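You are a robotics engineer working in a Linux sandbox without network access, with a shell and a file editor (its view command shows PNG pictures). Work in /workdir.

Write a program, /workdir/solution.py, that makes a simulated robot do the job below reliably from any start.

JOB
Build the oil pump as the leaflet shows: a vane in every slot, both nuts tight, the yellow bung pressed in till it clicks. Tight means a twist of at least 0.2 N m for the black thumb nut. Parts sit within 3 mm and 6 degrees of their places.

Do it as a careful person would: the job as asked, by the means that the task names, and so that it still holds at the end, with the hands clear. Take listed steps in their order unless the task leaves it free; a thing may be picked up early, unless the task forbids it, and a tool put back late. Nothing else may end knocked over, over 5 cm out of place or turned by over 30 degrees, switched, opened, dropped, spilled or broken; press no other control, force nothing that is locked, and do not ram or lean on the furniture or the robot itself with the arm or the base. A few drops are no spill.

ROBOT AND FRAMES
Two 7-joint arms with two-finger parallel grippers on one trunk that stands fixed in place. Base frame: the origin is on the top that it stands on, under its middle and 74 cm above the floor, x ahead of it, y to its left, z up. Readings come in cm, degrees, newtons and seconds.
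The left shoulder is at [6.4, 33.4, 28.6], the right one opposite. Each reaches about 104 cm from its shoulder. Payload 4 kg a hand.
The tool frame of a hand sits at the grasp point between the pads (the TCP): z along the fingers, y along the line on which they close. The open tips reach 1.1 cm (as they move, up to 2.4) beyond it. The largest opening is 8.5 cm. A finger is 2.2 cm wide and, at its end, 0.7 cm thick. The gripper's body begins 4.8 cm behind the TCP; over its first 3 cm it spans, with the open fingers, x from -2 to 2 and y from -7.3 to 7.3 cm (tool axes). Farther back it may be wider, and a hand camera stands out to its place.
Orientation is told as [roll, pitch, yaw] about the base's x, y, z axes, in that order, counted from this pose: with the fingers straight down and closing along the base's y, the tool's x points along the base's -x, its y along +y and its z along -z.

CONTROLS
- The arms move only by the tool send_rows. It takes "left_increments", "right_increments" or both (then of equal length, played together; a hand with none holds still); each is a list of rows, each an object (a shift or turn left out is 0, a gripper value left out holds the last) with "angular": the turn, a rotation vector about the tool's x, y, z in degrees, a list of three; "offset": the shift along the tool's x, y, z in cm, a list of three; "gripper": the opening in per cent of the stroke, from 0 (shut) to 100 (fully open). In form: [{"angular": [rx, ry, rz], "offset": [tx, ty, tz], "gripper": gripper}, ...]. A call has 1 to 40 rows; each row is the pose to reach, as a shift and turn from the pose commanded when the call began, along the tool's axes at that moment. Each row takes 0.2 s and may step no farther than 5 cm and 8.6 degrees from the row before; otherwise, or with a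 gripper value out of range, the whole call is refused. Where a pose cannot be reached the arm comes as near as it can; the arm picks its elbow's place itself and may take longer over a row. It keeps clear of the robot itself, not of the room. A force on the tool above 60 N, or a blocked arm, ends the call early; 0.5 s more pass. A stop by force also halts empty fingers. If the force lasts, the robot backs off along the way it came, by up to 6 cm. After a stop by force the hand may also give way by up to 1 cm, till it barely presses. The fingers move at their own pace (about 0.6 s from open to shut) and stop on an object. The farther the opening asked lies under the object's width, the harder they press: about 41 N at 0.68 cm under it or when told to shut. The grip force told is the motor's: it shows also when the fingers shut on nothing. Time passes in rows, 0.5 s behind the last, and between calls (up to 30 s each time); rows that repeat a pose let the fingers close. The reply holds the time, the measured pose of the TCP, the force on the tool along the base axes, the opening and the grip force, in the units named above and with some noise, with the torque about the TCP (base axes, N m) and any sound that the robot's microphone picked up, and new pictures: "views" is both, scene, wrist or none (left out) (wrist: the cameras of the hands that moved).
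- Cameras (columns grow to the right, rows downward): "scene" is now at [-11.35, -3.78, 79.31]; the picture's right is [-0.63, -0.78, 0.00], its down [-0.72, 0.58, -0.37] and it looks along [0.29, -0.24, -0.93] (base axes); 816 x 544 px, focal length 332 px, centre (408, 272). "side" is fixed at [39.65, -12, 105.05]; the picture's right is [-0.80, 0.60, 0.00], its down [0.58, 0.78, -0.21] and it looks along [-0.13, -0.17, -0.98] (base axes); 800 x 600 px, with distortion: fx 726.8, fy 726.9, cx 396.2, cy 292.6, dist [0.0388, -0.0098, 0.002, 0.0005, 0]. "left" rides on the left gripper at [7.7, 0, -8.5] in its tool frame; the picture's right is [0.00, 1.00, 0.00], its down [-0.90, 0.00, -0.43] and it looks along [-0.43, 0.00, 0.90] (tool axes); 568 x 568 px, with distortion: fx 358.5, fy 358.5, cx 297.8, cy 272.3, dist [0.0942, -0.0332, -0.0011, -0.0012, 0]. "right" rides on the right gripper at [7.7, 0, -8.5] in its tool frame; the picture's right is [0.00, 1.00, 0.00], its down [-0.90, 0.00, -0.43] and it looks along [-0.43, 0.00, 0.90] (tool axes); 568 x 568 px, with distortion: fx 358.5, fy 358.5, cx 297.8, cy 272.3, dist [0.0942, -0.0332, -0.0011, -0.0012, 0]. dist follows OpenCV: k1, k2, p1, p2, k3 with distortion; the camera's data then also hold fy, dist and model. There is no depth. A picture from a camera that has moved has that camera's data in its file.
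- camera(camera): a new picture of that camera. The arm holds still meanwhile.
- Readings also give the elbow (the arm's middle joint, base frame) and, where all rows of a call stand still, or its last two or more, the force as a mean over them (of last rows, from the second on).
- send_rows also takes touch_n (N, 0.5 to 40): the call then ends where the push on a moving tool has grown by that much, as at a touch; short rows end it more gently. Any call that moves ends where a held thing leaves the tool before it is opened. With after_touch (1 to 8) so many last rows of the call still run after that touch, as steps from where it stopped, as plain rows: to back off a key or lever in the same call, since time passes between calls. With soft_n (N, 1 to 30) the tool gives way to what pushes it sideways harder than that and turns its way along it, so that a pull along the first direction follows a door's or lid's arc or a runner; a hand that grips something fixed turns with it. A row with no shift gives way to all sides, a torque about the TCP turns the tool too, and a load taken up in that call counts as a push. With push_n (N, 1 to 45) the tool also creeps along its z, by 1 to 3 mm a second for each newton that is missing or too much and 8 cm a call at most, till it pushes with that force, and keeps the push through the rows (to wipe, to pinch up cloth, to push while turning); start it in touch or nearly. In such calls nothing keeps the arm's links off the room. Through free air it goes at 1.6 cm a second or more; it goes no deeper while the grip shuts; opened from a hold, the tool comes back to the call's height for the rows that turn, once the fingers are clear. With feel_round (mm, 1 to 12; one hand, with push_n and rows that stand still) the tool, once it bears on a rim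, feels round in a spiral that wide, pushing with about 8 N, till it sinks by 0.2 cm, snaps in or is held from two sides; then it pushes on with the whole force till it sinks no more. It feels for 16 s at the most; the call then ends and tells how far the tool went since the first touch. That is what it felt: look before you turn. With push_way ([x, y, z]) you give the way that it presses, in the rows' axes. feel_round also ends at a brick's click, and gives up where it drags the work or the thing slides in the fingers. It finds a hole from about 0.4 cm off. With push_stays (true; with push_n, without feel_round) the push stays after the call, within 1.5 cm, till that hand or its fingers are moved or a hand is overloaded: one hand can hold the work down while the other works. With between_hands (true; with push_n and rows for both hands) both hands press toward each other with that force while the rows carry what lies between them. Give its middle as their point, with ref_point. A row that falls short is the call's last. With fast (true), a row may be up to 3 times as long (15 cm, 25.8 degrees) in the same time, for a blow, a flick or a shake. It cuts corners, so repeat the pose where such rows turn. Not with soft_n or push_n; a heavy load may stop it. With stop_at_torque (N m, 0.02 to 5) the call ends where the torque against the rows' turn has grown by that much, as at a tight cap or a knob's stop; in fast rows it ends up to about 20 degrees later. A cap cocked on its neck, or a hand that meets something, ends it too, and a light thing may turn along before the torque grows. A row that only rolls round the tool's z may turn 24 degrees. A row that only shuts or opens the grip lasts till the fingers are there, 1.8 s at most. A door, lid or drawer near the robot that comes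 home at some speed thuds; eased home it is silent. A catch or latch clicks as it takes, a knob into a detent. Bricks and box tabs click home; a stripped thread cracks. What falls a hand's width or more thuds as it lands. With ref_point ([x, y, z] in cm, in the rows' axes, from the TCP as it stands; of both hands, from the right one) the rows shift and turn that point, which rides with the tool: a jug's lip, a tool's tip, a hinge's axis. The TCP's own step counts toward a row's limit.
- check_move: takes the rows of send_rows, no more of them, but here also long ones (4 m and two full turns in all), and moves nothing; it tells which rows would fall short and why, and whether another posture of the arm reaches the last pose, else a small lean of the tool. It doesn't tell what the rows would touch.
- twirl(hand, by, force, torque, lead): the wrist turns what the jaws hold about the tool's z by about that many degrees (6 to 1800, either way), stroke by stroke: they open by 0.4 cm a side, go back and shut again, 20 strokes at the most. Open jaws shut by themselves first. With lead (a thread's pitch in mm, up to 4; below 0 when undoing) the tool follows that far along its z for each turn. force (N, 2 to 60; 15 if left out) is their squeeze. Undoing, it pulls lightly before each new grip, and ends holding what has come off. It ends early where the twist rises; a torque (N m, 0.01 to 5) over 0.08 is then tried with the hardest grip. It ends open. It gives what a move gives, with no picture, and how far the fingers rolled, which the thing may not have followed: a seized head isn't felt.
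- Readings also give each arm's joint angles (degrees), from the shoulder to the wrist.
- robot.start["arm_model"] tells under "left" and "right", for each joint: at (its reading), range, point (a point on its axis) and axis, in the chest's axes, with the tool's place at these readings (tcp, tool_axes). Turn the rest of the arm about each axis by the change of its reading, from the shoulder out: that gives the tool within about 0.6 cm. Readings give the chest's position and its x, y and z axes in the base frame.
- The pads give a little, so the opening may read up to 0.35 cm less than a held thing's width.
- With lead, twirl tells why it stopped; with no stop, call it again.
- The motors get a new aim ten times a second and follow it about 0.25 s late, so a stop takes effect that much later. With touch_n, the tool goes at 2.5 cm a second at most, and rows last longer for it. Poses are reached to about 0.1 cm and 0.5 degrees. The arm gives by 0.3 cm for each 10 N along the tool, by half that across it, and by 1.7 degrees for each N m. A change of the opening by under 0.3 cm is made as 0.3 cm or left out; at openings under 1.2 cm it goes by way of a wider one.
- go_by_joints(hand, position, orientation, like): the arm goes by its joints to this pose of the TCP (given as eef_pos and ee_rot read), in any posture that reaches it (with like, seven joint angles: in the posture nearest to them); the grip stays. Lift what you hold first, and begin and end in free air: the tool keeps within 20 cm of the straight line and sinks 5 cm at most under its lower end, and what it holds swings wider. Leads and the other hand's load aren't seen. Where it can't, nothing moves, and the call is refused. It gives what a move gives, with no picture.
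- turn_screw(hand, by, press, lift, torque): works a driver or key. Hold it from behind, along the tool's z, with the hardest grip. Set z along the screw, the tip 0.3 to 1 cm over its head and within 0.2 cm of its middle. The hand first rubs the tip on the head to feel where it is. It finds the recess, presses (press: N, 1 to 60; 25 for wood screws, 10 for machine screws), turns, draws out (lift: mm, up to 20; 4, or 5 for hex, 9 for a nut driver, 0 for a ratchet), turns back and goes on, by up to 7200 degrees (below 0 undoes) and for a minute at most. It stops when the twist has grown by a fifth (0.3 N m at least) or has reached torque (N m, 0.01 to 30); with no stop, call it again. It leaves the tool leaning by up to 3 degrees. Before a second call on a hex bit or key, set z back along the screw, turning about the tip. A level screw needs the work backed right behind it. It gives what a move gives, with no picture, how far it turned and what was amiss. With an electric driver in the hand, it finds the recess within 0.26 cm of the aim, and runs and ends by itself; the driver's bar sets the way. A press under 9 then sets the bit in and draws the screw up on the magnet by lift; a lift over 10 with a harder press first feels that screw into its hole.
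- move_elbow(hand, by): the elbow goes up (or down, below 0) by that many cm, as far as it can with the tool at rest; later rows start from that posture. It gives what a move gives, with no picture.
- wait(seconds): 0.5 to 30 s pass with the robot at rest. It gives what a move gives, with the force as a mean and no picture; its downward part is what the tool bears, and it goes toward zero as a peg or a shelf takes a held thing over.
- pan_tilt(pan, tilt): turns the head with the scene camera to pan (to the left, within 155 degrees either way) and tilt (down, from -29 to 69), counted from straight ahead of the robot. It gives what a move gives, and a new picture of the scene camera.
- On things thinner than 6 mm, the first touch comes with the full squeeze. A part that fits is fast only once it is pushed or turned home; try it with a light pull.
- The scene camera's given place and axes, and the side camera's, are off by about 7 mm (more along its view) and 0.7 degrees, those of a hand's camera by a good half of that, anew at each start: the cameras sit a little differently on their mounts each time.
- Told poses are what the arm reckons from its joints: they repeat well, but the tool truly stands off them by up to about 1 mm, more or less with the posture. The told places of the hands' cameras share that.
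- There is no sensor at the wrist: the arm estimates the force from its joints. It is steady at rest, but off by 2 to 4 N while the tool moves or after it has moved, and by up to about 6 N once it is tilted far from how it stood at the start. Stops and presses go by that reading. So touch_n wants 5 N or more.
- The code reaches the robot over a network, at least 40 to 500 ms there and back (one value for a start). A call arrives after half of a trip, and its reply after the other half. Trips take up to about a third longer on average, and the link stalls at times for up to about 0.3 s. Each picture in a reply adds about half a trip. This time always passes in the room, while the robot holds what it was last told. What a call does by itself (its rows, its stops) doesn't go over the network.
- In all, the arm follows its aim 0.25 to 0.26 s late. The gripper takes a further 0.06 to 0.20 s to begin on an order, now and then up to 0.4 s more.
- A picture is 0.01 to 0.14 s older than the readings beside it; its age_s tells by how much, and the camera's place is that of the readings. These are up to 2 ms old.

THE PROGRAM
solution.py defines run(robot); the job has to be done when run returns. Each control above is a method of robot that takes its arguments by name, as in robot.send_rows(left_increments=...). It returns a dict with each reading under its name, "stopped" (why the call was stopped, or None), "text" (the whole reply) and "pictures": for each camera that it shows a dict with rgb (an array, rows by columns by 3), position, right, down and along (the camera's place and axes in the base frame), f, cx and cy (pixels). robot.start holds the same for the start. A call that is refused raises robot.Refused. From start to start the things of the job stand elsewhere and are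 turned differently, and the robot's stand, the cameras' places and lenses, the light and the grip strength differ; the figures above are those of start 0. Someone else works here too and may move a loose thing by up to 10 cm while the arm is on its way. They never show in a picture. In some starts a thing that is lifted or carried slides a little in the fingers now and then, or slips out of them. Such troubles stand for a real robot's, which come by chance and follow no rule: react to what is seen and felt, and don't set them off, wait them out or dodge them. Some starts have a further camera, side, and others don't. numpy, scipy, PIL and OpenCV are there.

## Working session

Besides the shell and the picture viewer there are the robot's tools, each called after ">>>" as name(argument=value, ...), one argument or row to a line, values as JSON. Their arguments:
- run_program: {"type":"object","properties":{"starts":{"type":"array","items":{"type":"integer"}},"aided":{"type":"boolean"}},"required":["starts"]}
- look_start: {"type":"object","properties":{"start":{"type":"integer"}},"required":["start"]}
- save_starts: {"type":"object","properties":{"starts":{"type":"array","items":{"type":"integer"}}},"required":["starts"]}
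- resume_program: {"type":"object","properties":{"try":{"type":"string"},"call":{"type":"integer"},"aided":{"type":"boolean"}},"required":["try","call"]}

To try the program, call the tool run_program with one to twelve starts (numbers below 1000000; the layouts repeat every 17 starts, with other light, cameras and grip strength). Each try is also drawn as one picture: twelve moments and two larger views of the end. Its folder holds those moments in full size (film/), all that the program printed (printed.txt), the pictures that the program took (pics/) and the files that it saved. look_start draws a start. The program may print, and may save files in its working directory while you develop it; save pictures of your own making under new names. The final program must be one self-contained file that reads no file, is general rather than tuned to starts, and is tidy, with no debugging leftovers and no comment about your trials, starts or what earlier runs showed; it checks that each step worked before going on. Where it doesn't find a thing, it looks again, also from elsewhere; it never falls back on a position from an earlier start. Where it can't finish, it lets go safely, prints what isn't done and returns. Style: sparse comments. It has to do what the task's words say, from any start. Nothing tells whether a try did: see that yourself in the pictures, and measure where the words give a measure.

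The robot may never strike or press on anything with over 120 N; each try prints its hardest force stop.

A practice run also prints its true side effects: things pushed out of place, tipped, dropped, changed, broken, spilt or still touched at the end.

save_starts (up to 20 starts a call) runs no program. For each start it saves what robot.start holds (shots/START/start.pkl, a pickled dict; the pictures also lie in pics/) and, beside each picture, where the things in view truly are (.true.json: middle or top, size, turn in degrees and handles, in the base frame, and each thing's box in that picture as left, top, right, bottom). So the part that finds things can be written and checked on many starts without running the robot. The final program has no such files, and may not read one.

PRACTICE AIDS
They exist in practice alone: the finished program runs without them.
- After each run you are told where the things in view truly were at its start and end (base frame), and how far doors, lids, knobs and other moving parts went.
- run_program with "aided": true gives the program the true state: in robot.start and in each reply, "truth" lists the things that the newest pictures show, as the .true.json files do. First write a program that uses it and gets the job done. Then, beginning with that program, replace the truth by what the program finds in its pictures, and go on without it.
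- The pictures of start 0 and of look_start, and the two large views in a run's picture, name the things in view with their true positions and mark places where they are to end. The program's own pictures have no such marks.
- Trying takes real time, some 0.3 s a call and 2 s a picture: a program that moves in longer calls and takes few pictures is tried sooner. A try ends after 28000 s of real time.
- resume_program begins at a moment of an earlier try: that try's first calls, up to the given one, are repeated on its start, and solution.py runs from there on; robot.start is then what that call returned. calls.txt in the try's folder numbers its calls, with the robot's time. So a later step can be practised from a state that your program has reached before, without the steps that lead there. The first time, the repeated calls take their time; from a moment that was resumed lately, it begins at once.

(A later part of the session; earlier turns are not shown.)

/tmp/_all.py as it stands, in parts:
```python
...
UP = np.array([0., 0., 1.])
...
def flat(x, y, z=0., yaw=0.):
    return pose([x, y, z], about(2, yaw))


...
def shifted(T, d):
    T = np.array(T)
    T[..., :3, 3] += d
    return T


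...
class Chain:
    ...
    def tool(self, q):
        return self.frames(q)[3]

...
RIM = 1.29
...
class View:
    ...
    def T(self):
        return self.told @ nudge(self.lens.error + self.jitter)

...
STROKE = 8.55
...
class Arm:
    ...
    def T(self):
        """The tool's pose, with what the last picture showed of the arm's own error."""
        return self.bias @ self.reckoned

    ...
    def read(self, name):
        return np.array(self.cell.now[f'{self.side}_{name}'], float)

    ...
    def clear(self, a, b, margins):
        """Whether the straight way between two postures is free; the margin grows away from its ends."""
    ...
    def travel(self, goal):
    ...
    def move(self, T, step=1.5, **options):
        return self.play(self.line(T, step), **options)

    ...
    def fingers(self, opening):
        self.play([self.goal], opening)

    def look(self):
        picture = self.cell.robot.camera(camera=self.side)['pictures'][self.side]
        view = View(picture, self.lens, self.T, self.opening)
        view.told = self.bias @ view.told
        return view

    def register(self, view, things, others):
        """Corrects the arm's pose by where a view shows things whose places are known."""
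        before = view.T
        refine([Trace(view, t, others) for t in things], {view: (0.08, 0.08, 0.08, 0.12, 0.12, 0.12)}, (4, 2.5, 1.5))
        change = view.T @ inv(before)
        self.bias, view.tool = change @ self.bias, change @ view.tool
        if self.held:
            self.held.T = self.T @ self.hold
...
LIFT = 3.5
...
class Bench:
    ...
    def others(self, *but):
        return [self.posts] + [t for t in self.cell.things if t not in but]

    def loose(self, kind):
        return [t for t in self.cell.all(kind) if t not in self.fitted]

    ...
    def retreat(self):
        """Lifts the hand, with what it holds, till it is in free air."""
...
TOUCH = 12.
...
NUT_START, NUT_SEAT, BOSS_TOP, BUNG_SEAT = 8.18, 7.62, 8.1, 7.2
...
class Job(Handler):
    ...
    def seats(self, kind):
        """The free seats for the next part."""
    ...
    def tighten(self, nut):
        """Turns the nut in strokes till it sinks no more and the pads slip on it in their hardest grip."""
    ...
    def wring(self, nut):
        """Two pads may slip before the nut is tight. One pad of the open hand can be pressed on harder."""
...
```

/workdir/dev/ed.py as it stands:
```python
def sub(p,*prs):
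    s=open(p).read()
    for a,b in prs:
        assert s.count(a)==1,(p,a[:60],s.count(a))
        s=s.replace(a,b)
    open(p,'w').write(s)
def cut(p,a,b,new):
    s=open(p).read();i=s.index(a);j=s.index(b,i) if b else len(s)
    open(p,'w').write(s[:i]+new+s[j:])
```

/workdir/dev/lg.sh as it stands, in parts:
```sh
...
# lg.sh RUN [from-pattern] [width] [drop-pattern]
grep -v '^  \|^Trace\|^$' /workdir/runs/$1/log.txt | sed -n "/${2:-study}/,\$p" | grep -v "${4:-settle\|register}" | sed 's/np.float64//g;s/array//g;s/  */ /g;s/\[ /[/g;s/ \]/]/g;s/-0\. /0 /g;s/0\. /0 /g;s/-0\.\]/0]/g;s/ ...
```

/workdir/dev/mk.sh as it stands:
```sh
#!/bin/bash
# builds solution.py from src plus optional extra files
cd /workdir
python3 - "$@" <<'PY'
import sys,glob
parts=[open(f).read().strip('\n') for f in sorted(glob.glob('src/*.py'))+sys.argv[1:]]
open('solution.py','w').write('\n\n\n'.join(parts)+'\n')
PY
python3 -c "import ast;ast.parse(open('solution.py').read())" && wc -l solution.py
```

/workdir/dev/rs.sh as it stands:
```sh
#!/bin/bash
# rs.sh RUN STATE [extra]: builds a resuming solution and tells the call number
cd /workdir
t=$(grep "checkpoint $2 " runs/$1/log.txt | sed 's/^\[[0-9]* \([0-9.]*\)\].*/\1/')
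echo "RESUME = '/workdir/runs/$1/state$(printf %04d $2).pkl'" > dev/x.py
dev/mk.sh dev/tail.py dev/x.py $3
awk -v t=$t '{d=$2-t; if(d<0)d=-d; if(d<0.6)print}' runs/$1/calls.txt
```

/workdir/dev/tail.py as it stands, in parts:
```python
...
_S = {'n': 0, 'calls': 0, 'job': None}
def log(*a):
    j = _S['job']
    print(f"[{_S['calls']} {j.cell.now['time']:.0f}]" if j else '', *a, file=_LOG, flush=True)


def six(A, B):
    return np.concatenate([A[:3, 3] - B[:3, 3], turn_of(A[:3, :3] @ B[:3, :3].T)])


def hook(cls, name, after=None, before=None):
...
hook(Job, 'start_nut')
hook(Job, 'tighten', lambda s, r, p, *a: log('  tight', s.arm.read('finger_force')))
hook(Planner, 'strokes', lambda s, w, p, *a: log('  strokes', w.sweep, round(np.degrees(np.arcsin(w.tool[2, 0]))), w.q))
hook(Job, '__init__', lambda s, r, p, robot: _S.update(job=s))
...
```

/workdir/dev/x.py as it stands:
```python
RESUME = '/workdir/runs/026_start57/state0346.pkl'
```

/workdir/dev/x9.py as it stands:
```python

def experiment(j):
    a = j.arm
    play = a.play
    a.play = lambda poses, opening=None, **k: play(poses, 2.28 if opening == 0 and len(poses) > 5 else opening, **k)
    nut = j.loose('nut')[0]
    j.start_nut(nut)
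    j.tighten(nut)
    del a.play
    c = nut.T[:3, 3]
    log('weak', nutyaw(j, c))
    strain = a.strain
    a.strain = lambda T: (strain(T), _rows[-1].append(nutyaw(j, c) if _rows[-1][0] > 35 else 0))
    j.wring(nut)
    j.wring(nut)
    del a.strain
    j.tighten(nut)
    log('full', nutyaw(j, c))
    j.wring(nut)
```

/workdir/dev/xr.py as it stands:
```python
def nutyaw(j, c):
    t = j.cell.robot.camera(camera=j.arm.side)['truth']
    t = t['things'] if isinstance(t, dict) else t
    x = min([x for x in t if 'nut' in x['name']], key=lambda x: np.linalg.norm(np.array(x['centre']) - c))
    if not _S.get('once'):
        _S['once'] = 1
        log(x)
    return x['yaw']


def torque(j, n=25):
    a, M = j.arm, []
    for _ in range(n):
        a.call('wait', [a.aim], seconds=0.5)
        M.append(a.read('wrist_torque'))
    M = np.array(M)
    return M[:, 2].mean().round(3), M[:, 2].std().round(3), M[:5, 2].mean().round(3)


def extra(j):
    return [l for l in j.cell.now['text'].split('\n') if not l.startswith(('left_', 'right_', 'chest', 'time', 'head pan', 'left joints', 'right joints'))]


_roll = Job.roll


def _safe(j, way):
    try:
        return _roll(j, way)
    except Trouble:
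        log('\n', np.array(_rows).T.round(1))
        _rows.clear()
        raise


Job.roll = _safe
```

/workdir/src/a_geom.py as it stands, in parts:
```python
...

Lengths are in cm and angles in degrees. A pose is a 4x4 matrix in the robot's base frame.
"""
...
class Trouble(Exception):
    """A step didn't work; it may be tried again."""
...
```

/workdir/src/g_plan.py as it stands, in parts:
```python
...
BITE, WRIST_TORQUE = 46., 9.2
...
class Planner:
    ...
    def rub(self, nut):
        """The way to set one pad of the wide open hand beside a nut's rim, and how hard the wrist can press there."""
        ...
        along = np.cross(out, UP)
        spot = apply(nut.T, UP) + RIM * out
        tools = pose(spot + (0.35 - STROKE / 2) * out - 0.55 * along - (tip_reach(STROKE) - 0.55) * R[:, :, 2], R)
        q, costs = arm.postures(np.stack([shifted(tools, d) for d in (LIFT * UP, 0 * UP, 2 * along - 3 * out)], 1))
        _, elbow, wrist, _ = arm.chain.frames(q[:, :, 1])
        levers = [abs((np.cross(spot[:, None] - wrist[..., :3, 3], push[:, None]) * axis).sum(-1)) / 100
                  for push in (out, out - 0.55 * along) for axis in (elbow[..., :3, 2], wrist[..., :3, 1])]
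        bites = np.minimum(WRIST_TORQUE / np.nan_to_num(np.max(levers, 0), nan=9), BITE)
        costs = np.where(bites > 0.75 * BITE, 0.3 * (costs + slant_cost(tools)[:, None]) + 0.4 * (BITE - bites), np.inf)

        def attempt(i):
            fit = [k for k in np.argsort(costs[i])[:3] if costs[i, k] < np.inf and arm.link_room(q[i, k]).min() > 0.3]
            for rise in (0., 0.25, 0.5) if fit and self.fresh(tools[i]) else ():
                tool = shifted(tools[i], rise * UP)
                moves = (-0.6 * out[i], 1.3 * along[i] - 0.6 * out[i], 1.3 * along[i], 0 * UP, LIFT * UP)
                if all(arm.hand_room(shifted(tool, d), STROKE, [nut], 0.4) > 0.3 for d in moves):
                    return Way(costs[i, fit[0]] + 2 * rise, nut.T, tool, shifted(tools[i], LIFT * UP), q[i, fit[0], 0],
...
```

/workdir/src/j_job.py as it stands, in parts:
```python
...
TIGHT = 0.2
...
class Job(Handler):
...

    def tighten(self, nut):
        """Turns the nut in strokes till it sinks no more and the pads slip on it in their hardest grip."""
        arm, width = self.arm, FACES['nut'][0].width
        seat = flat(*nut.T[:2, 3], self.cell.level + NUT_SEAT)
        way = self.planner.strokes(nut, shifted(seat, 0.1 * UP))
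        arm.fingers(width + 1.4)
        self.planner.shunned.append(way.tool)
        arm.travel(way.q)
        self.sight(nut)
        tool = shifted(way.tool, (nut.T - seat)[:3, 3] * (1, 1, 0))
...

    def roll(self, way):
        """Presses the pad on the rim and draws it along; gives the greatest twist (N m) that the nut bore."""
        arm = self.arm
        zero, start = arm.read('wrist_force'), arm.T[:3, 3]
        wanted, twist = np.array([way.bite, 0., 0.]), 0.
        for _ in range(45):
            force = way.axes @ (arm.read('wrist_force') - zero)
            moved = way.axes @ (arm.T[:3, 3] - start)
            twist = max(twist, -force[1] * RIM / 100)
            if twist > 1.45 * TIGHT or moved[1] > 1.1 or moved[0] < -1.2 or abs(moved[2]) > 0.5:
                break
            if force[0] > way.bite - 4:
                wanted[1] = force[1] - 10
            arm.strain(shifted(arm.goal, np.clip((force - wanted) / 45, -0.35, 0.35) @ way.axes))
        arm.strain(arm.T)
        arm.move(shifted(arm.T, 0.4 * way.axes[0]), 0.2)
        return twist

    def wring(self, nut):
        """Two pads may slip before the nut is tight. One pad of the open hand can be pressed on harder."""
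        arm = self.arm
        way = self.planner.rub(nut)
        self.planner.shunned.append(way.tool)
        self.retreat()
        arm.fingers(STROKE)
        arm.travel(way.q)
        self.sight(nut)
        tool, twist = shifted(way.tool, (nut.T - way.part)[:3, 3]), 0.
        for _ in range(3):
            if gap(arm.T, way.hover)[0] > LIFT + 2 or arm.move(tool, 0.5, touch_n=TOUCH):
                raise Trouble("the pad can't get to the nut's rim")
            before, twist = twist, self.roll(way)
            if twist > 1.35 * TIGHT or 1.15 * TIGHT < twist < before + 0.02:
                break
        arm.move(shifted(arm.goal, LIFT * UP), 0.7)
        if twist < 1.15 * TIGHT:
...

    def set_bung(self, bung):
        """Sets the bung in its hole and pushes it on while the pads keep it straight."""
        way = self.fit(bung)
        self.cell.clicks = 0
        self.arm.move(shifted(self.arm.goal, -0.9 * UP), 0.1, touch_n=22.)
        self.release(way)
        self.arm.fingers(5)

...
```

```bash
cd /workdir && python3 - <<'EOF'
s=open('dev/x5.py').read().split('def experiment')[0]
open('dev/xr.py','w').write(s+'''_rows = []
hook(Arm, 'strain', lambda s, r, p, T: _rows.append([*(_S['way'].axes @ s.read('wrist_force')), *(_S['way'].axes @ six(s.T, _S['way'].tool)[:3])]))
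_roll = Job.roll


def _rolled(j, way):
    _S['way'], zero, r = way, way.axes @ j.arm.read('wrist_force'), None
    try:
        r = _roll(j, way)
        return r
    finally:
        log('roll', r, 'zero', zero, '\\n', np.array(_rows).T.round(1))
        _rows.clear()
        log('   yaw', nutyaw(j, way.part[:3, 3]) if _S.get('truth') else '')


Job.roll = _rolled
hook(Planner, 'rub', lambda s, w, p, nut: log('rub', round(w.cost, 2), round(w.bite), 'lean', round(np.degrees(np.arcsin(w.tool[2, 0]))), w.axes[0], w.q))
''')
open('dev/x9.py','w').write('''def experiment(j):
    a = j.arm
    a.aim = a.reckoned
    nut = j.loose('nut')[0]
    nut.T = flat(*j.seats('nut')[0].T[:2, 3], j.cell.level + NUT_SEAT)
    c = nut.T[:3, 3]
    log('weak', nutyaw(j, c))
    strain = a.strain
    a.strain = lambda T: (strain(T), _rows[-1].append(nutyaw(j, c) if _rows[-1][0] > 35 else 0))
    j.wring(nut)
    del a.strain
    j.wring(nut)
    j.tighten(nut)
    log('full', nutyaw(j, c))
    j.wring(nut)
''')
open('dev/x8.py','w').write('''def experiment(j):
    for nut in j.fitted[-2:]:
        j.fitted.remove(nut)
        j.wring(nut)
        j.fitted.append(nut)
''')
EOF
dev/rs.sh 026_start57 346 "dev/xr.py dev/x9.py"; tail -9 runs/037_start57/calls.txt
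```

```text
2768 solution.py
339 799.6 s send_rows
414 1023.5 s send_rows
415 1023.6 s camera
416 1025.5 s send_rows
417 1025.6 s camera
418 1027.4 s send_rows
419 1030.0 s go_by_joints
420 1030.2 s camera
421 1032.3 s send_rows
422 1033.3 s send_rows
```

>>> resume_program(
  try="037_start57",
  call=417,
  aided=true,
)

```text
start 57: the program ran to its end; ended at 1188 s after 111 calls; force stops 0; side effects: none; picture: runs/038_start57/film.png
truly, at the start (base frame, cm): port plate middle [15.0, 77.5, 2.2], turned -90.0 degrees; port plate middle [24.0, 77.5, 2.2], turned -90.0 degrees; pump rotor middle [1.8, 68.9, 1.2], turned -143.0 degrees; cam ring middle [27.7, 54.2, 1.2], turned 167.0 degrees; pump vane middle [16.5, 30.2, 1.8], turned 0.0 degrees; pump vane middle [16.5, 26.0, 1.8], turned 0.0 degrees; pump vane middle [16.5, 21.8, 1.8], turned 0.0 degrees; pump vane middle [24.0, 30.2, 1.8], turned 0.0 degrees; pump vane middle [24.0, 26.0, 1.8], turned 0.0 degrees; pump vane middle [24.0, 21.8, 1.8], turned 0.0 degrees; pump cover middle [9.1, 43.1, 0.9], turned 4.0 degrees; black thumb nut middle [5.7, 53.7, 0.8], turned 25.0 degrees; black thumb nut middle [23.3, 38.8, 0.8], turned 92.0 degrees; priming bung middle [32.9, 21.1, 1.0], turned 144.0 degrees; pump leaflet middle [49.1, 48.3, 13.3], turned -87.0 degrees; pen pot middle [52.0, 13.0, 4.9], turned -90.0 degrees
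truly, at the end (base frame, cm): port plate middle [18.5, 51.0, 6.1], turned 90.0 degrees; port plate middle [18.5, 51.0, 3.1], turned 90.0 degrees; cam ring middle [18.5, 51.0, 4.6], turned -90.0 degrees; pump cover middle [18.5, 51.0, 7.2], turned 90.0 degrees; black thumb nut middle [18.5, 55.0, 8.3], turned -103.0 degrees; black thumb nut middle [18.5, 47.0, 8.3], turned 5.0 degrees; priming bung middle [32.9, 21.1, 1.0], turned 144.0 degrees; pump leaflet middle [49.1, 48.3, 13.3], turned -87.0 degrees; box leaflet middle [44.9, -25.0, 13.3], turned -90.0 degrees; spares box left back ear middle [23.9, -28.2, 0.2], turned to 0.0 degrees (shut 90.0, open 0.0); spares box left lid wing middle [22.9, -37.9, 0.2], turned to 0.0 degrees (shut 90.0, open 0.0); spares box left side middle [23.9, -18.3, 0.2], turned to 0.0 degrees (shut 90.0, open 0.0)
truly, parts that move: spares box left back ear turns from 90 (shut) to 0 (open) degrees: 0 at the start, 0 to 0 on the way, 0 at the end; spares box left lid wing turns from 90 (shut) to 0 (open) degrees: 0 at the start, 0 to 0 on the way, 0 at the end; spares box left side turns from 90 (shut) to 0 (open) degrees: 0 at the start, 0 to 0 on the way, 0 at the end; spares box inner wall turns from 90 (shut) to 0 (open) degrees: 0 at the start, 0 to 0 on the way, 0 at the end
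```

```bash
cd /workdir && cat runs/038_start57/log.txt | sed 's/np.float64//g;s/  */ /g' | grep -v "register\|settle" | cut -c1-200
```

```text
[346 1026] {'name': 'black thumb nut', 'centre': [18.5, 47.0, 8.3], 'size': [2.6, 2.6, 1.5], 'yaw': 28.0, 'tilt': 0, 'foot_top_z': [7.6, 9.1]}
[346 1026] weak 28.0
[346 1026] rub 0.6 46 lean -15 [-0.91 0.41 -0. ] [-39.83 14.47 10. 134.63 -9.23 45.95 -8.88]
[349 1030] sight 56 nut True 0.75 [ 0.01 -0.01 -0.03 0.21 -0.12 -0. ] z 7.59
[371 1058] roll 0.28643929786063793 zero [-0.9 -0.8 2.2] 
 [[ -1.4 4.5 13.8 23.5 36. 38.9 41.9 44.5 45.3 42.4 42.9 43.6 43.4 43.9 46.7 44.1 44.8 46.2 44.5 2.7]
 [ -0.8 0.3 1.3 2.4 2.2 2.7 1.9 -1.9 -5.2 -9. -11.8 -14. -17.1 -19. -20.9 -23. -22.9 -22. -20.6 0.4]
 [ 3.3 3.7 3.8 1.6 2.5 2.5 3.1 0.9 1.9 5.7 3.5 1.1 4.1 1.8 2. 2.3 2.5 2.2 2. 2.2]
 [ -0.4 -0.5 -0.5 -0.6 -0.6 -0.6 -0.6 -0.6 -0.6 -0.6 -0.6 -0.6 -0.6 -0.6 -0.6 -0.6 -0.6 -0.6 -0.6 -0.5]
 [ -0. -0. -0. -0. -0. -0. -0. 0. 0. 0.1 0.1 0.1 0.1 0.2 0.3 0.4 0.7 0.9 1.3 1.3]
 [ 0. -0. -0. -0. -0.1 -0.1 -0.1 -0.1 -0.1 -0.1 -0.1 -0.1 -0.1 -0.1 -0.1 -0.1 -0.1 -0.1 -0.1 -0.1]
 [ 0. 0. 0. 0. 28. 28. 28. 28. 28. 28. 28. 28. 27. 23. 23. 18. 17. 17. 16. 0. ]]
[371 1058] yaw 16.0
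[372 1060] rub 0.69 46 lean -15 [-0.99 0.1 -0. ] [-28.71 15.22 30. 135.56 -19.25 46.68 -10.1 ]
[375 1063] sight 57 nut True 0.82 [-0.01 0.01 -0.02 0.21 -0.1 0. ] z 7.58
[393 1084] roll 0.2997743655855098 zero [-2.58 -0.63 2.1 ] 
 [[ -1.2 4.7 14.9 22.3 32.1 39. 39.9 42.7 41.7 41. 42.8 41.9 40.4 42.2 41.5 1.1]
 [ 0.2 0.4 2.1 2.5 3.9 3.8 2.7 -1. -5.1 -8.6 -11.1 -14.9 -17.8 -20.3 -23.9 -1.5]
 [ 1.7 2.1 3.3 1.7 2.7 3.9 1.8 2.5 2.4 3.2 3.4 1.5 4.6 2.4 2.9 2.9]
 [ -0.3 -0.5 -0.5 -0.5 -0.6 -0.6 -0.6 -0.6 -0.6 -0.5 -0.6 -0.5 -0.6 -0.6 -0.6 -0.5]
 [ -0. 0. 0. 0. 0.1 0.1 0.1 0.1 0.1 0.1 0.1 0.2 0.2 0.2 0.2 0.2]
 [ -0. -0. -0.1 -0.1 -0.1 -0.1 -0.1 -0.1 -0.1 -0.1 -0.2 -0.1 -0.2 -0.2 -0.2 -0.2]]
[393 1084] yaw 15.0
[394 1086] strokes 150.0 -25 [-85.67 14.58 -10. 135.28 -19.26 50.3 -29.45]
[397 1093] sight 58 nut True 0.8 [ 0.01 0.02 0.06 0.06 0.06 -0. ] z 7.63
[400 1096] sight 59 nut True 0.62 [ 0. 0.01 0. 0.13 0.11 -0. ] z 7.64
[408 1126] sight 60 nut True 0.63 [ 0. 0. -0. 0.11 0.06 0. ] z 7.63
[416 1156] sight 61 nut True 0.64 [-0. 0. 0. 0.13 0.13 -0. ] z 7.63
[417 1158] tight 0.1
[417 1158] full 6.0
[417 1158] rub 0.66 46 lean 20 [-0.21 0.98 0. ] [ -6.38 16.82 30. 135.94 -0.16 47.7 -155.23]
[421 1169] sight 62 nut True 0.67 [-0.01 -0.01 -0.02 -0.08 0.03 -0. ] z 7.61
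[436 1186] roll 0.29480844063319384 zero [0.16 1.67 4.3 ] 
 [[ 1.2 10.9 19.4 29.6 40.7 44.1 45.3 46.6 47.3 49. 48.4 47. 1.7]
 [ 1. 0.3 -1.4 -2.2 -2.8 -2. -6. -8.5 -10.7 -15.6 -18.2 -21.2 1.9]
 [ 4.1 1.2 4.3 4.6 1.4 4.9 6.2 3.3 3.4 6.9 4.1 4.4 4.4]
 [ -0.4 -0.4 -0.4 -0.4 -0.4 -0.4 -0.4 -0.4 -0.5 -0.5 -0.5 -0.5 -0.4]
 [ 0. 0. 0. 0. 0. 0. 0.1 0.1 0.1 0.2 0.2 0.2 0.2]
 [ -0.1 -0.1 -0.1 -0.2 -0.2 -0.2 -0.2 -0.2 -0.2 -0.2 -0.2 -0.2 -0.2]]
[436 1186] yaw 5.0
[437 1188] end cpu 6 fitted 12
```

```bash
cd /workdir && cat > dev/x9.py <<'EOF'
def experiment(j):
    a = j.arm
    a.aim = a.reckoned
    nut = j.loose('nut')[0]
    nut.T = flat(*j.seats('nut')[0].T[:2, 3], j.cell.level + 7.82)
    c = nut.T[:3, 3]
    a.move(shifted(a.T, LIFT * UP), 0.5)
    log('loose', nutyaw(j, c))
    strain = a.strain
    a.strain = lambda T: (strain(T), _rows[-1].append(nutyaw(j, c) if _rows[-1][0] > 35 else 0))
    roll = j.roll

    def once(way):
        roll(way)
        return 1
    j.roll = once
    j.wring(nut)
EOF
dev/rs.sh 026_start57 346 "dev/xr.py dev/x9.py"; grep -n " 93[01]\.. s" runs/037_start57/calls.txt
```

```text
2770 solution.py
339 799.6 s send_rows
389:389 930.2 s send_rows
390:390 931.2 s send_rows
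391:391 931.3 s camera
```

>>> resume_program(
  try="037_start57",
  call=391,
  aided=true,
)

```text
start 57: the program ran to its end; ended at 962 s after 35 calls; force stops 0; side effects: none; picture: runs/039_start57/film.png
truly, at the start (base frame, cm): port plate middle [15.0, 77.5, 2.2], turned -90.0 degrees; port plate middle [24.0, 77.5, 2.2], turned -90.0 degrees; pump rotor middle [1.8, 68.9, 1.2], turned -143.0 degrees; cam ring middle [27.7, 54.2, 1.2], turned 167.0 degrees; pump vane middle [16.5, 30.2, 1.8], turned 0.0 degrees; pump vane middle [16.5, 26.0, 1.8], turned 0.0 degrees; pump vane middle [16.5, 21.8, 1.8], turned 0.0 degrees; pump vane middle [24.0, 30.2, 1.8], turned 0.0 degrees; pump vane middle [24.0, 26.0, 1.8], turned 0.0 degrees; pump vane middle [24.0, 21.8, 1.8], turned 0.0 degrees; pump cover middle [9.1, 43.1, 0.9], turned 4.0 degrees; black thumb nut middle [5.7, 53.7, 0.8], turned 25.0 degrees; black thumb nut middle [23.3, 38.8, 0.8], turned 92.0 degrees; priming bung middle [32.9, 21.1, 1.0], turned 144.0 degrees; pump leaflet middle [49.1, 48.3, 13.3], turned -87.0 degrees; pen pot middle [52.0, 13.0, 4.9], turned -90.0 degrees
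truly, at the end (base frame, cm): port plate middle [18.5, 51.0, 6.1], turned 90.0 degrees; port plate middle [18.5, 51.0, 3.1], turned 90.0 degrees; cam ring middle [18.5, 51.0, 4.6], turned -90.0 degrees; pump cover middle [18.5, 51.0, 7.3], turned 90.0 degrees; black thumb nut middle [18.5, 55.0, 8.3], turned -103.0 degrees; black thumb nut middle [18.5, 47.0, 8.5], turned 117.0 degrees; priming bung middle [32.9, 21.1, 1.0], turned 144.0 degrees; pump leaflet middle [49.1, 48.3, 13.3], turned -87.0 degrees; box leaflet middle [44.9, -25.0, 13.3], turned -90.0 degrees; spares box left back ear middle [23.9, -28.2, 0.2], turned to 0.0 degrees (shut 90.0, open 0.0); spares box left lid wing middle [22.9, -37.9, 0.2], turned to 0.0 degrees (shut 90.0, open 0.0); spares box left side middle [23.9, -18.3, 0.2], turned to 0.0 degrees (shut 90.0, open 0.0)
truly, parts that move: spares box left back ear turns from 90 (shut) to 0 (open) degrees: 0 at the start, 0 to 0 on the way, 0 at the end; spares box left lid wing turns from 90 (shut) to 0 (open) degrees: 0 at the start, 0 to 0 on the way, 0 at the end; spares box left side turns from 90 (shut) to 0 (open) degrees: 0 at the start, 0 to 0 on the way, 0 at the end; spares box inner wall turns from 90 (shut) to 0 (open) degrees: 0 at the start, 0 to 0 on the way, 0 at the end
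```

```bash
cd /workdir && cat runs/039_start57/log.txt | sed 's/np.float64//g;s/  */ /g' | grep -v "register\|settle" | cut -c1-200
```

```text
[347 933] {'name': 'black thumb nut', 'centre': [18.5, 47.0, 8.5], 'size': [2.6, 2.6, 1.5], 'yaw': -177.0, 'tilt': 0, 'foot_top_z': [7.8, 9.3]}
[347 933] loose -177.0
[347 933] rub 0.1 46 lean -15 [-0.91 0.41 -0. ] [-39.81 14.14 10. 134.46 -9.08 46.43 -9.06]
[350 938] sight 56 nut True 0.77 [ 0.01 -0. -0.05 0.18 -0.1 -0. ] z 7.77
[368 960] roll 0.09008402940819227 zero [-1.36 0.39 3.4 ] 
 [[ -0.3 5.4 14.9 24.8 34.5 40.6 43.7 44.4 44.8 41.6 45.4 43.3 43.1 44.4 43.1 3.2]
 [ 0.3 0.8 0.9 -0. 1.3 2.1 1.6 -1.9 -3.3 -6.6 -2.8 -5.1 -4.5 -5.5 -0.5 2.3]
 [ 2. 2.2 3. 3.3 3.7 4.2 4.6 2.8 5.4 3.5 3.3 4.4 4. 4.2 0.6 2.6]
 [ -0.4 -0.5 -0.6 -0.6 -0.6 -0.6 -0.6 -0.6 -0.6 -0.6 -0.6 -0.6 -0.6 -0.6 -0.6 -0.5]
 [ -0. 0. -0.1 -0.1 -0.1 -0.2 -0.2 -0.2 -0.1 -0.1 0.4 0.5 0.8 0.9 1.3 1.4]
 [ -0. -0. -0.1 -0.1 -0.1 -0.1 -0.1 -0.1 -0.1 -0.1 -0.1 -0.1 -0.1 -0.1 -0.1 -0.1]
 [ 0. 0. 0. 0. 0. -165. -163. -162. -167. -169. 168. 165. 150. 144. 121. 0. ]]
[368 960] yaw 117.0
[369 962] end cpu 1 fitted 12
```

```bash
cd /workdir && python3 - <<'EOF'
exec(open('dev/ed.py').read())
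cut('src/j_job.py', '    def roll(self, way):', '    def set_bung(self', '''    def roll(self, way):
        """Presses one pad on a nut's rim and draws it along; gives the greatest twist that the nut bore."""
        arm = self.arm
        zero, start = arm.read('wrist_force'), arm.T[:3, 3]
        wanted, twist = np.array([way.bite, 0., 0.]), 0.
        for _ in range(40):
            force, moved = way.axes @ (arm.read('wrist_force') - zero), way.axes @ (arm.T[:3, 3] - start)
            twist = max(twist, -force[1] * RIM / 100)
            if twist > 1.4 * TIGHT or (abs(moved) > (1.2, 1.1, 0.5)).any():
                break
            if force[0] > way.bite - 4 or wanted[1]:
                wanted[1] = force[1] - 10
            arm.strain(shifted(arm.goal, np.clip((force - wanted) / 45, -0.35, 0.35) @ way.axes))
        arm.strain(arm.T)
        arm.move(shifted(arm.T, 0.5 * way.axes[0]), 0.2)
        return twist

    def tighten(self, nut):
        """Runs the nut down, then measures its twist with one pad, which can press harder than the grip does."""
        arm = self.arm
        self.run_down(nut)
        way = self.planner.rub(nut)
        self.planner.shunned.append(way.tool)
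        arm.travel(way.q)
        arm.fingers(STROKE)
        arm.register(arm.look(), [self.body] + self.fitted, self.others())
        for _ in range(3):
            if arm.move(way.tool, 0.5, touch_n=TOUCH):
                raise Trouble("the pad can't get to the nut's rim")
            if self.roll(way) > 1.25 * TIGHT:
                arm.move(shifted(arm.goal, LIFT * UP), 0.7)
                return
        raise Trouble("the nut isn't tight")

''')
sub('src/j_job.py', ('''    def tighten(self, nut):
        """Turns the nut in strokes''', '''    def run_down(self, nut):
        """Turns the nut in strokes'''))
sub('src/g_plan.py', ('bites > 0.75 * BITE', 'bites > BITE - 4'))
sub('src/a_geom.py', ('Lengths are in cm and angles in degrees.', 'Lengths are in cm, angles in degrees and twists in N m.'))
sub('dev/tail.py', ("hook(Job, 'tighten', lambda s, r, p, *a: log('  tight', s.arm.read('finger_force')))", """hook(Job, 'tighten', lambda s, r, p, *a: log('  tight', s.arm.read('finger_force')))
hook(Job, 'roll', lambda s, r, p, w: log('  twist', round(r, 3), 'bite', round(w.bite), 'calls', _S['calls'] - p), lambda *a: _S['calls'])"""))
open('dev/x8.py','w').write('''def experiment(j):
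    j.run_down = lambda nut: None
    for nut in j.fitted[-2:]:
        j.fitted.remove(nut)
        for _ in range(3):
            try:
                j.tighten(nut)
            except Trouble as e:
                log('TROUBLE', e)
                j.retreat()
        j.fitted.append(nut)
''')
EOF
dev/rs.sh 026_start51 407 "dev/xr.py dev/x8.py"
```

```text
2761 solution.py
393 1040.7 s send_rows
```

```bash
cd /workdir && ls && ls src dev runs | head -120 && wc -l src/*.py solution.py
```

```text
dev
pics
runs
shots
solution.py
src
start0
summ.py
t.png
t1.png
t2.png
t3.png
dev:
ba0.py
base0.py
chaos.py
draw.py
ed.py
fake.py
fit3.pkl
fit5.pkl
fit6.pkl
k0.py
lg.sh
lib.py
mk.sh
mont.py
ortho0.py
rs.sh
show.py
show2.py
show3.py
survey0.py
t10.py
t11.py
t12.py
t13.py
t13.sh
t14.py
t4.py
t5.py
t6.py
t7.py
t8.py
t9.py
tail.py
x.py
x1.py
x2.py
x3.py
x4.py
x5.py
x6.py
x7.py
x8.py
x9.py
xb.py
xr.py

runs:
002_start2
003_start2
004_start0
005_start14
005_start8
006_start0
006_start1
006_start10
006_start14
006_start16
006_start3
006_start5
006_start6
007_start14
007_start3
008_start14
008_start3
009_start3
010_start14
010_start3
011_start3
012_start3
013_start3
014_start3
015_start3
016_start3
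017_start3
018_start3
019_start3
020_start19
020_start21
020_start25
020_start26
020_start29
020_start31
021_start19
021_start21
021_start29
021_start31
022_start0
022_start3
023_start0
023_start1
023_start16
023_start3
023_start6
023_start7
024_start0
024_start1
024_start16
024_start3
024_start6
024_start7
025_start3
025_start8
026_start51
026_start52
026_start53
026_start55
026_start57
026_start67
027_start52
028_start57
029_start57
030_start57
031_start57
032_start57
033_start57
034_start57
035_start57
036_start57
037_start57
   133 src/a_geom.py
    70 src/b_kin.py
   277 src/c_shapes.py
   253 src/d_vision.py
   288 src/e_arm.py
   162 src/f_find.py
   187 src/f_spot.py
   331 src/g_plan.py
   294 src/h_bench.py
   215 src/i_job.py
   304 src/j_job.py
  2761 solution.py
  5275 total
```

>>> resume_program(
  try="026_start51",
  call=393,
  aided=true,
)

```text
start 51: the program ran to its end; ended at 1234 s after 145 calls; force stops 0; side effects: none; picture: runs/040_start51/film.png
truly, at the start (base frame, cm): port plate middle [20.0, -62.5, 2.2], turned 90.0 degrees; port plate middle [11.0, -62.5, 2.2], turned 90.0 degrees; pump rotor middle [9.7, -47.2, 1.2], turned -123.0 degrees; cam ring middle [27.0, -44.1, 1.2], turned -123.0 degrees; pump vane middle [18.5, -15.2, 1.8], turned -180.0 degrees; pump vane middle [18.5, -11.0, 1.8], turned -180.0 degrees; pump vane middle [18.5, -6.8, 1.8], turned -180.0 degrees; pump vane middle [11.0, -15.2, 1.8], turned -180.0 degrees; pump vane middle [11.0, -11.0, 1.8], turned -180.0 degrees; pump vane middle [11.0, -6.8, 1.8], turned -180.0 degrees; pump cover middle [27.4, -23.8, 0.9], turned -55.0 degrees; black thumb nut middle [15.6, -23.2, 0.8], turned -143.0 degrees; black thumb nut middle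 [30.3, -34.8, 0.8], turned -137.0 degrees; priming bung middle [-4.9, -6.4, 1.0], turned -148.0 degrees
truly, at the end (base frame, cm): port plate middle [16.5, -36.0, 3.1], turned 90.0 degrees; port plate middle [16.6, -36.0, 6.1], turned 90.0 degrees; pump rotor middle [16.5, -36.0, 4.6], turned -90.0 degrees; cam ring middle [16.6, -36.0, 4.6], turned 90.0 degrees; pump vane middle [17.8, -36.8, 4.6], turned 150.0 degrees; pump vane middle [17.9, -35.2, 4.6], turned -151.0 degrees; pump vane middle [15.2, -35.3, 4.6], turned 151.0 degrees; pump vane middle [15.2, -36.8, 4.6], turned -150.0 degrees; pump vane middle [16.5, -37.5, 4.6], turned 90.0 degrees; pump vane middle [16.5, -34.5, 4.6], turned 90.0 degrees; pump cover middle [16.5, -36.0, 7.2], turned -90.0 degrees; black thumb nut middle [16.5, -32.0, 8.3], turned 120.0 degrees; black thumb nut middle [16.5, -40.0, 8.3], turned 28.0 degrees; priming bung middle [-4.9, -6.4, 1.0], turned -148.0 degrees; pump leaflet middle [-13.0, -35.2, 13.3], turned 94.0 degrees; spares box right front ear middle [30.9, 23.2, 0.2], turned to -0.0 degrees (shut 90.0, open 0.0)
truly, parts that move: spares box right front ear turns from 90 (shut) to 0 (open) degrees: -0 at the start, -0 to -0 on the way, -0 at the end; spares box inner wall turns from 90 (shut) to 0 (open) degrees: 0 at the start, 0 to 0 on the way, 0 at the end; spares box wall top turns from 90 (shut) to 0 (open) degrees: -0 at the start, -0 to -0 on the way, -0 at the end
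```

```bash
cd /workdir && cat runs/040_start51/printed.txt | tail -30; echo ------; cat runs/040_start51/log.txt | cut -c1-220 | tail -80; cat dev/xr.py dev/x8.py
```

```text
------
[407 1039] rub 1.43 46 lean -25 [ 0.31  0.95 -0.  ] [-31.98  16.69   0.   137.95   7.66  49.96   7.77]
[412 1052]    register [-0.02  0.   -0.12  0.11  0.09 -0.03]
[429 1074]   twist 0.293 bite 46 calls 16
[429 1074] roll 0.29304907556553084 zero [-0.07  1.39  1.1 ] 
 [[  1.1  10.9  22.6  34.6  41.9  42.9  44.6  44.9  45.5  46.2  45.8  46.3  43.1  44.3   5.1]
 [  2.2   3.1   4.1   3.9   4.    4.3   0.1  -2.8  -5.5  -8.2 -11.3 -14.1 -18.4 -21.3   0.9]
 [  0.4  -0.2  -0.4   0.2  -0.1   0.    3.3   0.9   0.6   0.6   0.9   0.6   2.8   0.2   0.7]
 [ -0.3  -0.4  -0.4  -0.4  -0.4  -0.4  -0.4  -0.4  -0.4  -0.4  -0.4  -0.5  -0.5  -0.5  -0.4]
 [ -0.1  -0.   -0.1  -0.   -0.   -0.1  -0.    0.    0.    0.1   0.1   0.1   0.1   0.2   0.2]
 [  0.   -0.   -0.   -0.1  -0.1  -0.1  -0.1  -0.1  -0.1  -0.1  -0.1  -0.1  -0.1  -0.1  -0.1]]
[429 1074] {'name': 'black thumb nut', 'centre': [16.5, -40.0, 8.3], 'size': [2.6, 2.6, 1.5], 'yaw': 29.0, 'tilt': 0, 'foot_top_z': [7.6, 9.1]}
[429 1074]    yaw 29.0
[430 1076]   tight 0.0
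[430 1076] rub 1.47 46 lean -25 [ 0.67  0.74 -0.  ] [-52.44  16.87 -10.   138.29   3.89  50.18  -2.93]
[433 1079]    register [ 0.01  0.03 -0.05 -0.05  0.03 -0.09]
[449 1100]   twist 0.3 bite 46 calls 15
[449 1100] roll 0.2996726392423928 zero [0.51 1.02 0.5 ] 
 [[  2.1  15.6  26.2  38.3  44.1  44.   44.2  44.6  44.1  44.2  44.5  45.   45.    1.3]
 [  1.2   1.9   1.4   2.1   1.5  -1.4  -4.4  -7.1  -9.9 -13.  -16.1 -19.2 -22.2   2.6]
 [  0.4   0.2   0.4  -2.6   0.6   1.2   1.5  -1.4   1.1   0.9   0.6   0.5   0.6   1.4]
 [ -0.3  -0.3  -0.4  -0.4  -0.4  -0.4  -0.4  -0.4  -0.4  -0.4  -0.4  -0.4  -0.4  -0.3]
 [  0.    0.    0.    0.    0.    0.    0.    0.1   0.1   0.1   0.1   0.1   0.1   0.2]
 [  0.   -0.   -0.   -0.1  -0.1  -0.1  -0.1  -0.1  -0.1  -0.1  -0.1  -0.1  -0.1  -0.1]]
[449 1100]    yaw 28.0
[450 1102]   tight 0.0
[450 1102] rub 1.54 46 lean -25 [-0.1   0.99 -0.  ] [-28.06  16.54 -10.   138.9   16.85  49.26  10.09]
[453 1106]    register [-0.03  0.   -0.11 -0.06  0.07 -0.01]
[470 1128]   twist 0.282 bite 46 calls 16
[470 1128] roll 0.28212633921933217 zero [-0.31  1.07  0.4 ] 
 [[ -0.3   8.9  21.1  31.3  38.2  42.1  42.6  43.9  44.4  45.4  45.2  45.2  45.   43.2   2.8]
 [  1.5   2.5   5.7   6.3   5.    3.7   1.8  -1.6  -4.8  -8.7 -11.  -14.6 -18.  -20.8   1.9]
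 [  0.3  -0.1   0.1  -0.1   0.4  -2.3   0.6   1.    1.2  -1.7   0.9   0.6   0.9   1.1   0.3]
 [ -0.3  -0.4  -0.4  -0.4  -0.4  -0.4  -0.4  -0.5  -0.5  -0.4  -0.5  -0.5  -0.5  -0.5  -0.4]
 [ -0.   -0.   -0.   -0.   -0.   -0.   -0.   -0.    0.    0.    0.1   0.1   0.1   0.1   0.2]
 [ -0.   -0.   -0.   -0.1  -0.1  -0.1  -0.1  -0.1  -0.1  -0.1  -0.1  -0.1  -0.1  -0.1  -0.1]]
[470 1128]    yaw 28.0
[471 1130]   tight 0.1
[471 1130] rub 1.97 45 lean -30 [-0.67  0.74 -0.  ] [ 20.99  18.8    0.   139.3   13.34  51.     9.91]
[474 1134]    register [-0.02 -0.06 -0.11  0.06  0.05 -0.01]
[494 1160]   twist 0.275 bite 45 calls 19
[494 1160] roll 0.27486608408643537 zero [-0.55  1.66  0.9 ] 
 [[  2.4  12.2  22.6  35.1  40.8  40.9  42.4  43.   43.8  41.7  44.7  41.9  45.6  45.3  42.1  42.8  42.3   0.6]
 [  0.7   2.3   4.6   5.4   5.7   3.   -0.9  -4.1  -6.2  -9.4 -12.6 -15.9 -19.5 -19.7 -19.1 -18.5 -17.9   3.5]
 [  0.8   0.4   0.1  -0.2  -0.4   0.2  -0.5   1.6   1.8  -1.3   0.6   0.7   0.1   0.8   1.6   1.9   0.6   0.1]
 [ -0.4  -0.4  -0.4  -0.4  -0.4  -0.4  -0.5  -0.4  -0.4  -0.4  -0.4  -0.4  -0.4  -0.4  -0.4  -0.4  -0.4  -0.4]
 [ -0.   -0.   -0.   -0.   -0.   -0.   -0.    0.    0.    0.1   0.1   0.1   0.1   0.4   0.6   0.9   1.1   1.2]
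 [  0.1   0.    0.   -0.   -0.   -0.   -0.   -0.1  -0.1  -0.   -0.1  -0.   -0.   -0.1  -0.1  -0.1  -0.1  -0.1]]
[494 1160]    yaw 122.0
[495 1162]   tight 0.0
[495 1162] rub 2.13 45 lean -35 [-0.81  0.59 -0.  ] [ 38.23  22.59  10.   138.21  13.7   52.26  14.51]
[498 1165]    register [-0.02 -0.06 -0.07  0.1   0.1  -0.03]
[523 1194]   twist 0.296 bite 45 calls 24
[523 1194] roll 0.29637241158076943 zero [-1.61  3.4  -0.8 ] 
 [[  0.1  11.4  20.6  30.8  36.3  37.4  37.7  38.   37.8  39.1  38.9  39.1  39.1  39.1  40.   41.3  43.6  44.1  45.   45.5  45.7  46.3   3.1]
 [  2.7   4.3   6.3   8.    7.    4.6   4.3   2.5   2.3   1.9   1.8   1.8   2.4   2.   -1.1  -4.6  -6.8  -9.3 -12.2 -14.9 -16.6 -19.6   2.4]
 [ -2.1  -3.6  -1.2  -4.6  -0.9  -0.4   0.    0.3  -1.2  -0.9  -0.9  -0.3   0.2   0.3   0.   -3.3  -1.2  -1.4  -2.   -2.6  -0.7  -1.2  -0.1]
 [ -0.3  -0.4  -0.4  -0.4  -0.4  -0.4  -0.4  -0.4  -0.4  -0.4  -0.4  -0.4  -0.4  -0.4  -0.4  -0.4  -0.4  -0.4  -0.4  -0.4  -0.4  -0.4  -0.4]
 [ -0.   -0.   -0.1  -0.1  -0.1  -0.1  -0.1  -0.1  -0.1  -0.2  -0.2  -0.2  -0.2  -0.2  -0.2  -0.2  -0.2  -0.1  -0.1  -0.    0.    0.    0.1]
 [  0.   -0.   -0.1  -0.1  -0.1  -0.1  -0.1  -0.1  -0.1  -0.1  -0.1  -0.1  -0.1  -0.1  -0.1  -0.1  -0.1  -0.1  -0.1  -0.1  -0.1  -0.1  -0.1]]
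[523 1194]    yaw 121.0
[524 1196]   tight 0.1
[524 1196] rub 2.14 45 lean 45 [-1.  0.  0.] [  74.69   30.2    20.    140.99   19.49   49.95 -161.77]
[528 1209]    register [-0.01 -0.01 -0.06  0.    0.09  0.01]
[545 1232]   twist 0.288 bite 45 calls 16
[545 1232] roll 0.28767000000000004 zero [-3.4  3.4 -0.7] 
 [[ -2.6   7.9  16.4  27.3  33.1  37.9  38.9  40.7  40.3  39.4  37.9  40.   38.3  41.2   0.7]
 [  4.    6.6   6.5   9.6   7.6   7.    3.7   1.1  -3.1  -7.3 -11.4 -14.  -17.6 -18.9   3. ]
 [ -2.3  -3.8  -2.7  -4.2  -2.6  -2.4  -3.5  -1.7  -3.   -3.7  -1.3  -2.6  -0.2  -3.7  -1.2]
 [ -0.3  -0.3  -0.4  -0.4  -0.4  -0.4  -0.4  -0.4  -0.4  -0.4  -0.4  -0.4  -0.4  -0.4  -0.4]
 [ -0.   -0.   -0.1  -0.1  -0.1  -0.1  -0.1  -0.1  -0.1  -0.   -0.    0.    0.    0.2   0.2]
 [  0.   -0.   -0.   -0.1  -0.1  -0.1  -0.1  -0.1  -0.1  -0.1  -0.1  -0.1  -0.1  -0.1  -0.1]]
[545 1232]    yaw 120.0
[546 1234]   tight 0.0
[546 1234] end cpu 6 fitted 13
def nutyaw(j, c):
    t = j.cell.robot.camera(camera=j.arm.side)['truth']
    t = t['things'] if isinstance(t, dict) else t
    x = min([x for x in t if 'nut' in x['name']], key=lambda x: np.linalg.norm(np.array(x['centre']) - c))
    if not _S.get('once'):
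        _S['once'] = 1
        log(x)
    return x['yaw']


def torque(j, n=25):
    a, M = j.arm, []
    for _ in range(n):
        a.call('wait', [a.aim], seconds=0.5)
        M.append(a.read('wrist_torque'))
    M = np.array(M)
    return M[:, 2].mean().round(3), M[:, 2].std().round(3), M[:5, 2].mean().round(3)


def extra(j):
    return [l for l in j.cell.now['text'].split('\n') if not l.startswith(('left_', 'right_', 'chest', 'time', 'head pan', 'left joints', 'right joints'))]


_rows = []
hook(Arm, 'strain', lambda s, r, p, T: _rows.append([*(_S['way'].axes @ s.read('wrist_force')), *(_S['way'].axes @ six(s.T, _S['way'].tool)[:3])]))
_roll = Job.roll


def _rolled(j, way):
    _S['way'], zero, r = way, way.axes @ j.arm.read('wrist_force'), None
    try:
        r = _roll(j, way)
        return r
    finally:
        log('roll', r, 'zero', zero, '\n', np.array(_rows).T.round(1))
        _rows.clear()
        log('   yaw', nutyaw(j, way.part[:3, 3]) if _S.get('truth') else '')


Job.roll = _rolled
hook(Planner, 'rub', lambda s, w, p, nut: log('rub', round(w.cost, 2), round(w.bite), 'lean', round(np.degrees(np.arcsin(w.tool[2, 0]))), w.axes[0], w.q))
def experiment(j):
    j.run_down = lambda nut: None
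    for nut in j.fitted[-2:]:
        j.fitted.remove(nut)
        for _ in range(3):
            try:
                j.tighten(nut)
            except Trouble as e:
                log('TROUBLE', e)
                j.retreat()
        j.fitted.append(nut)
```

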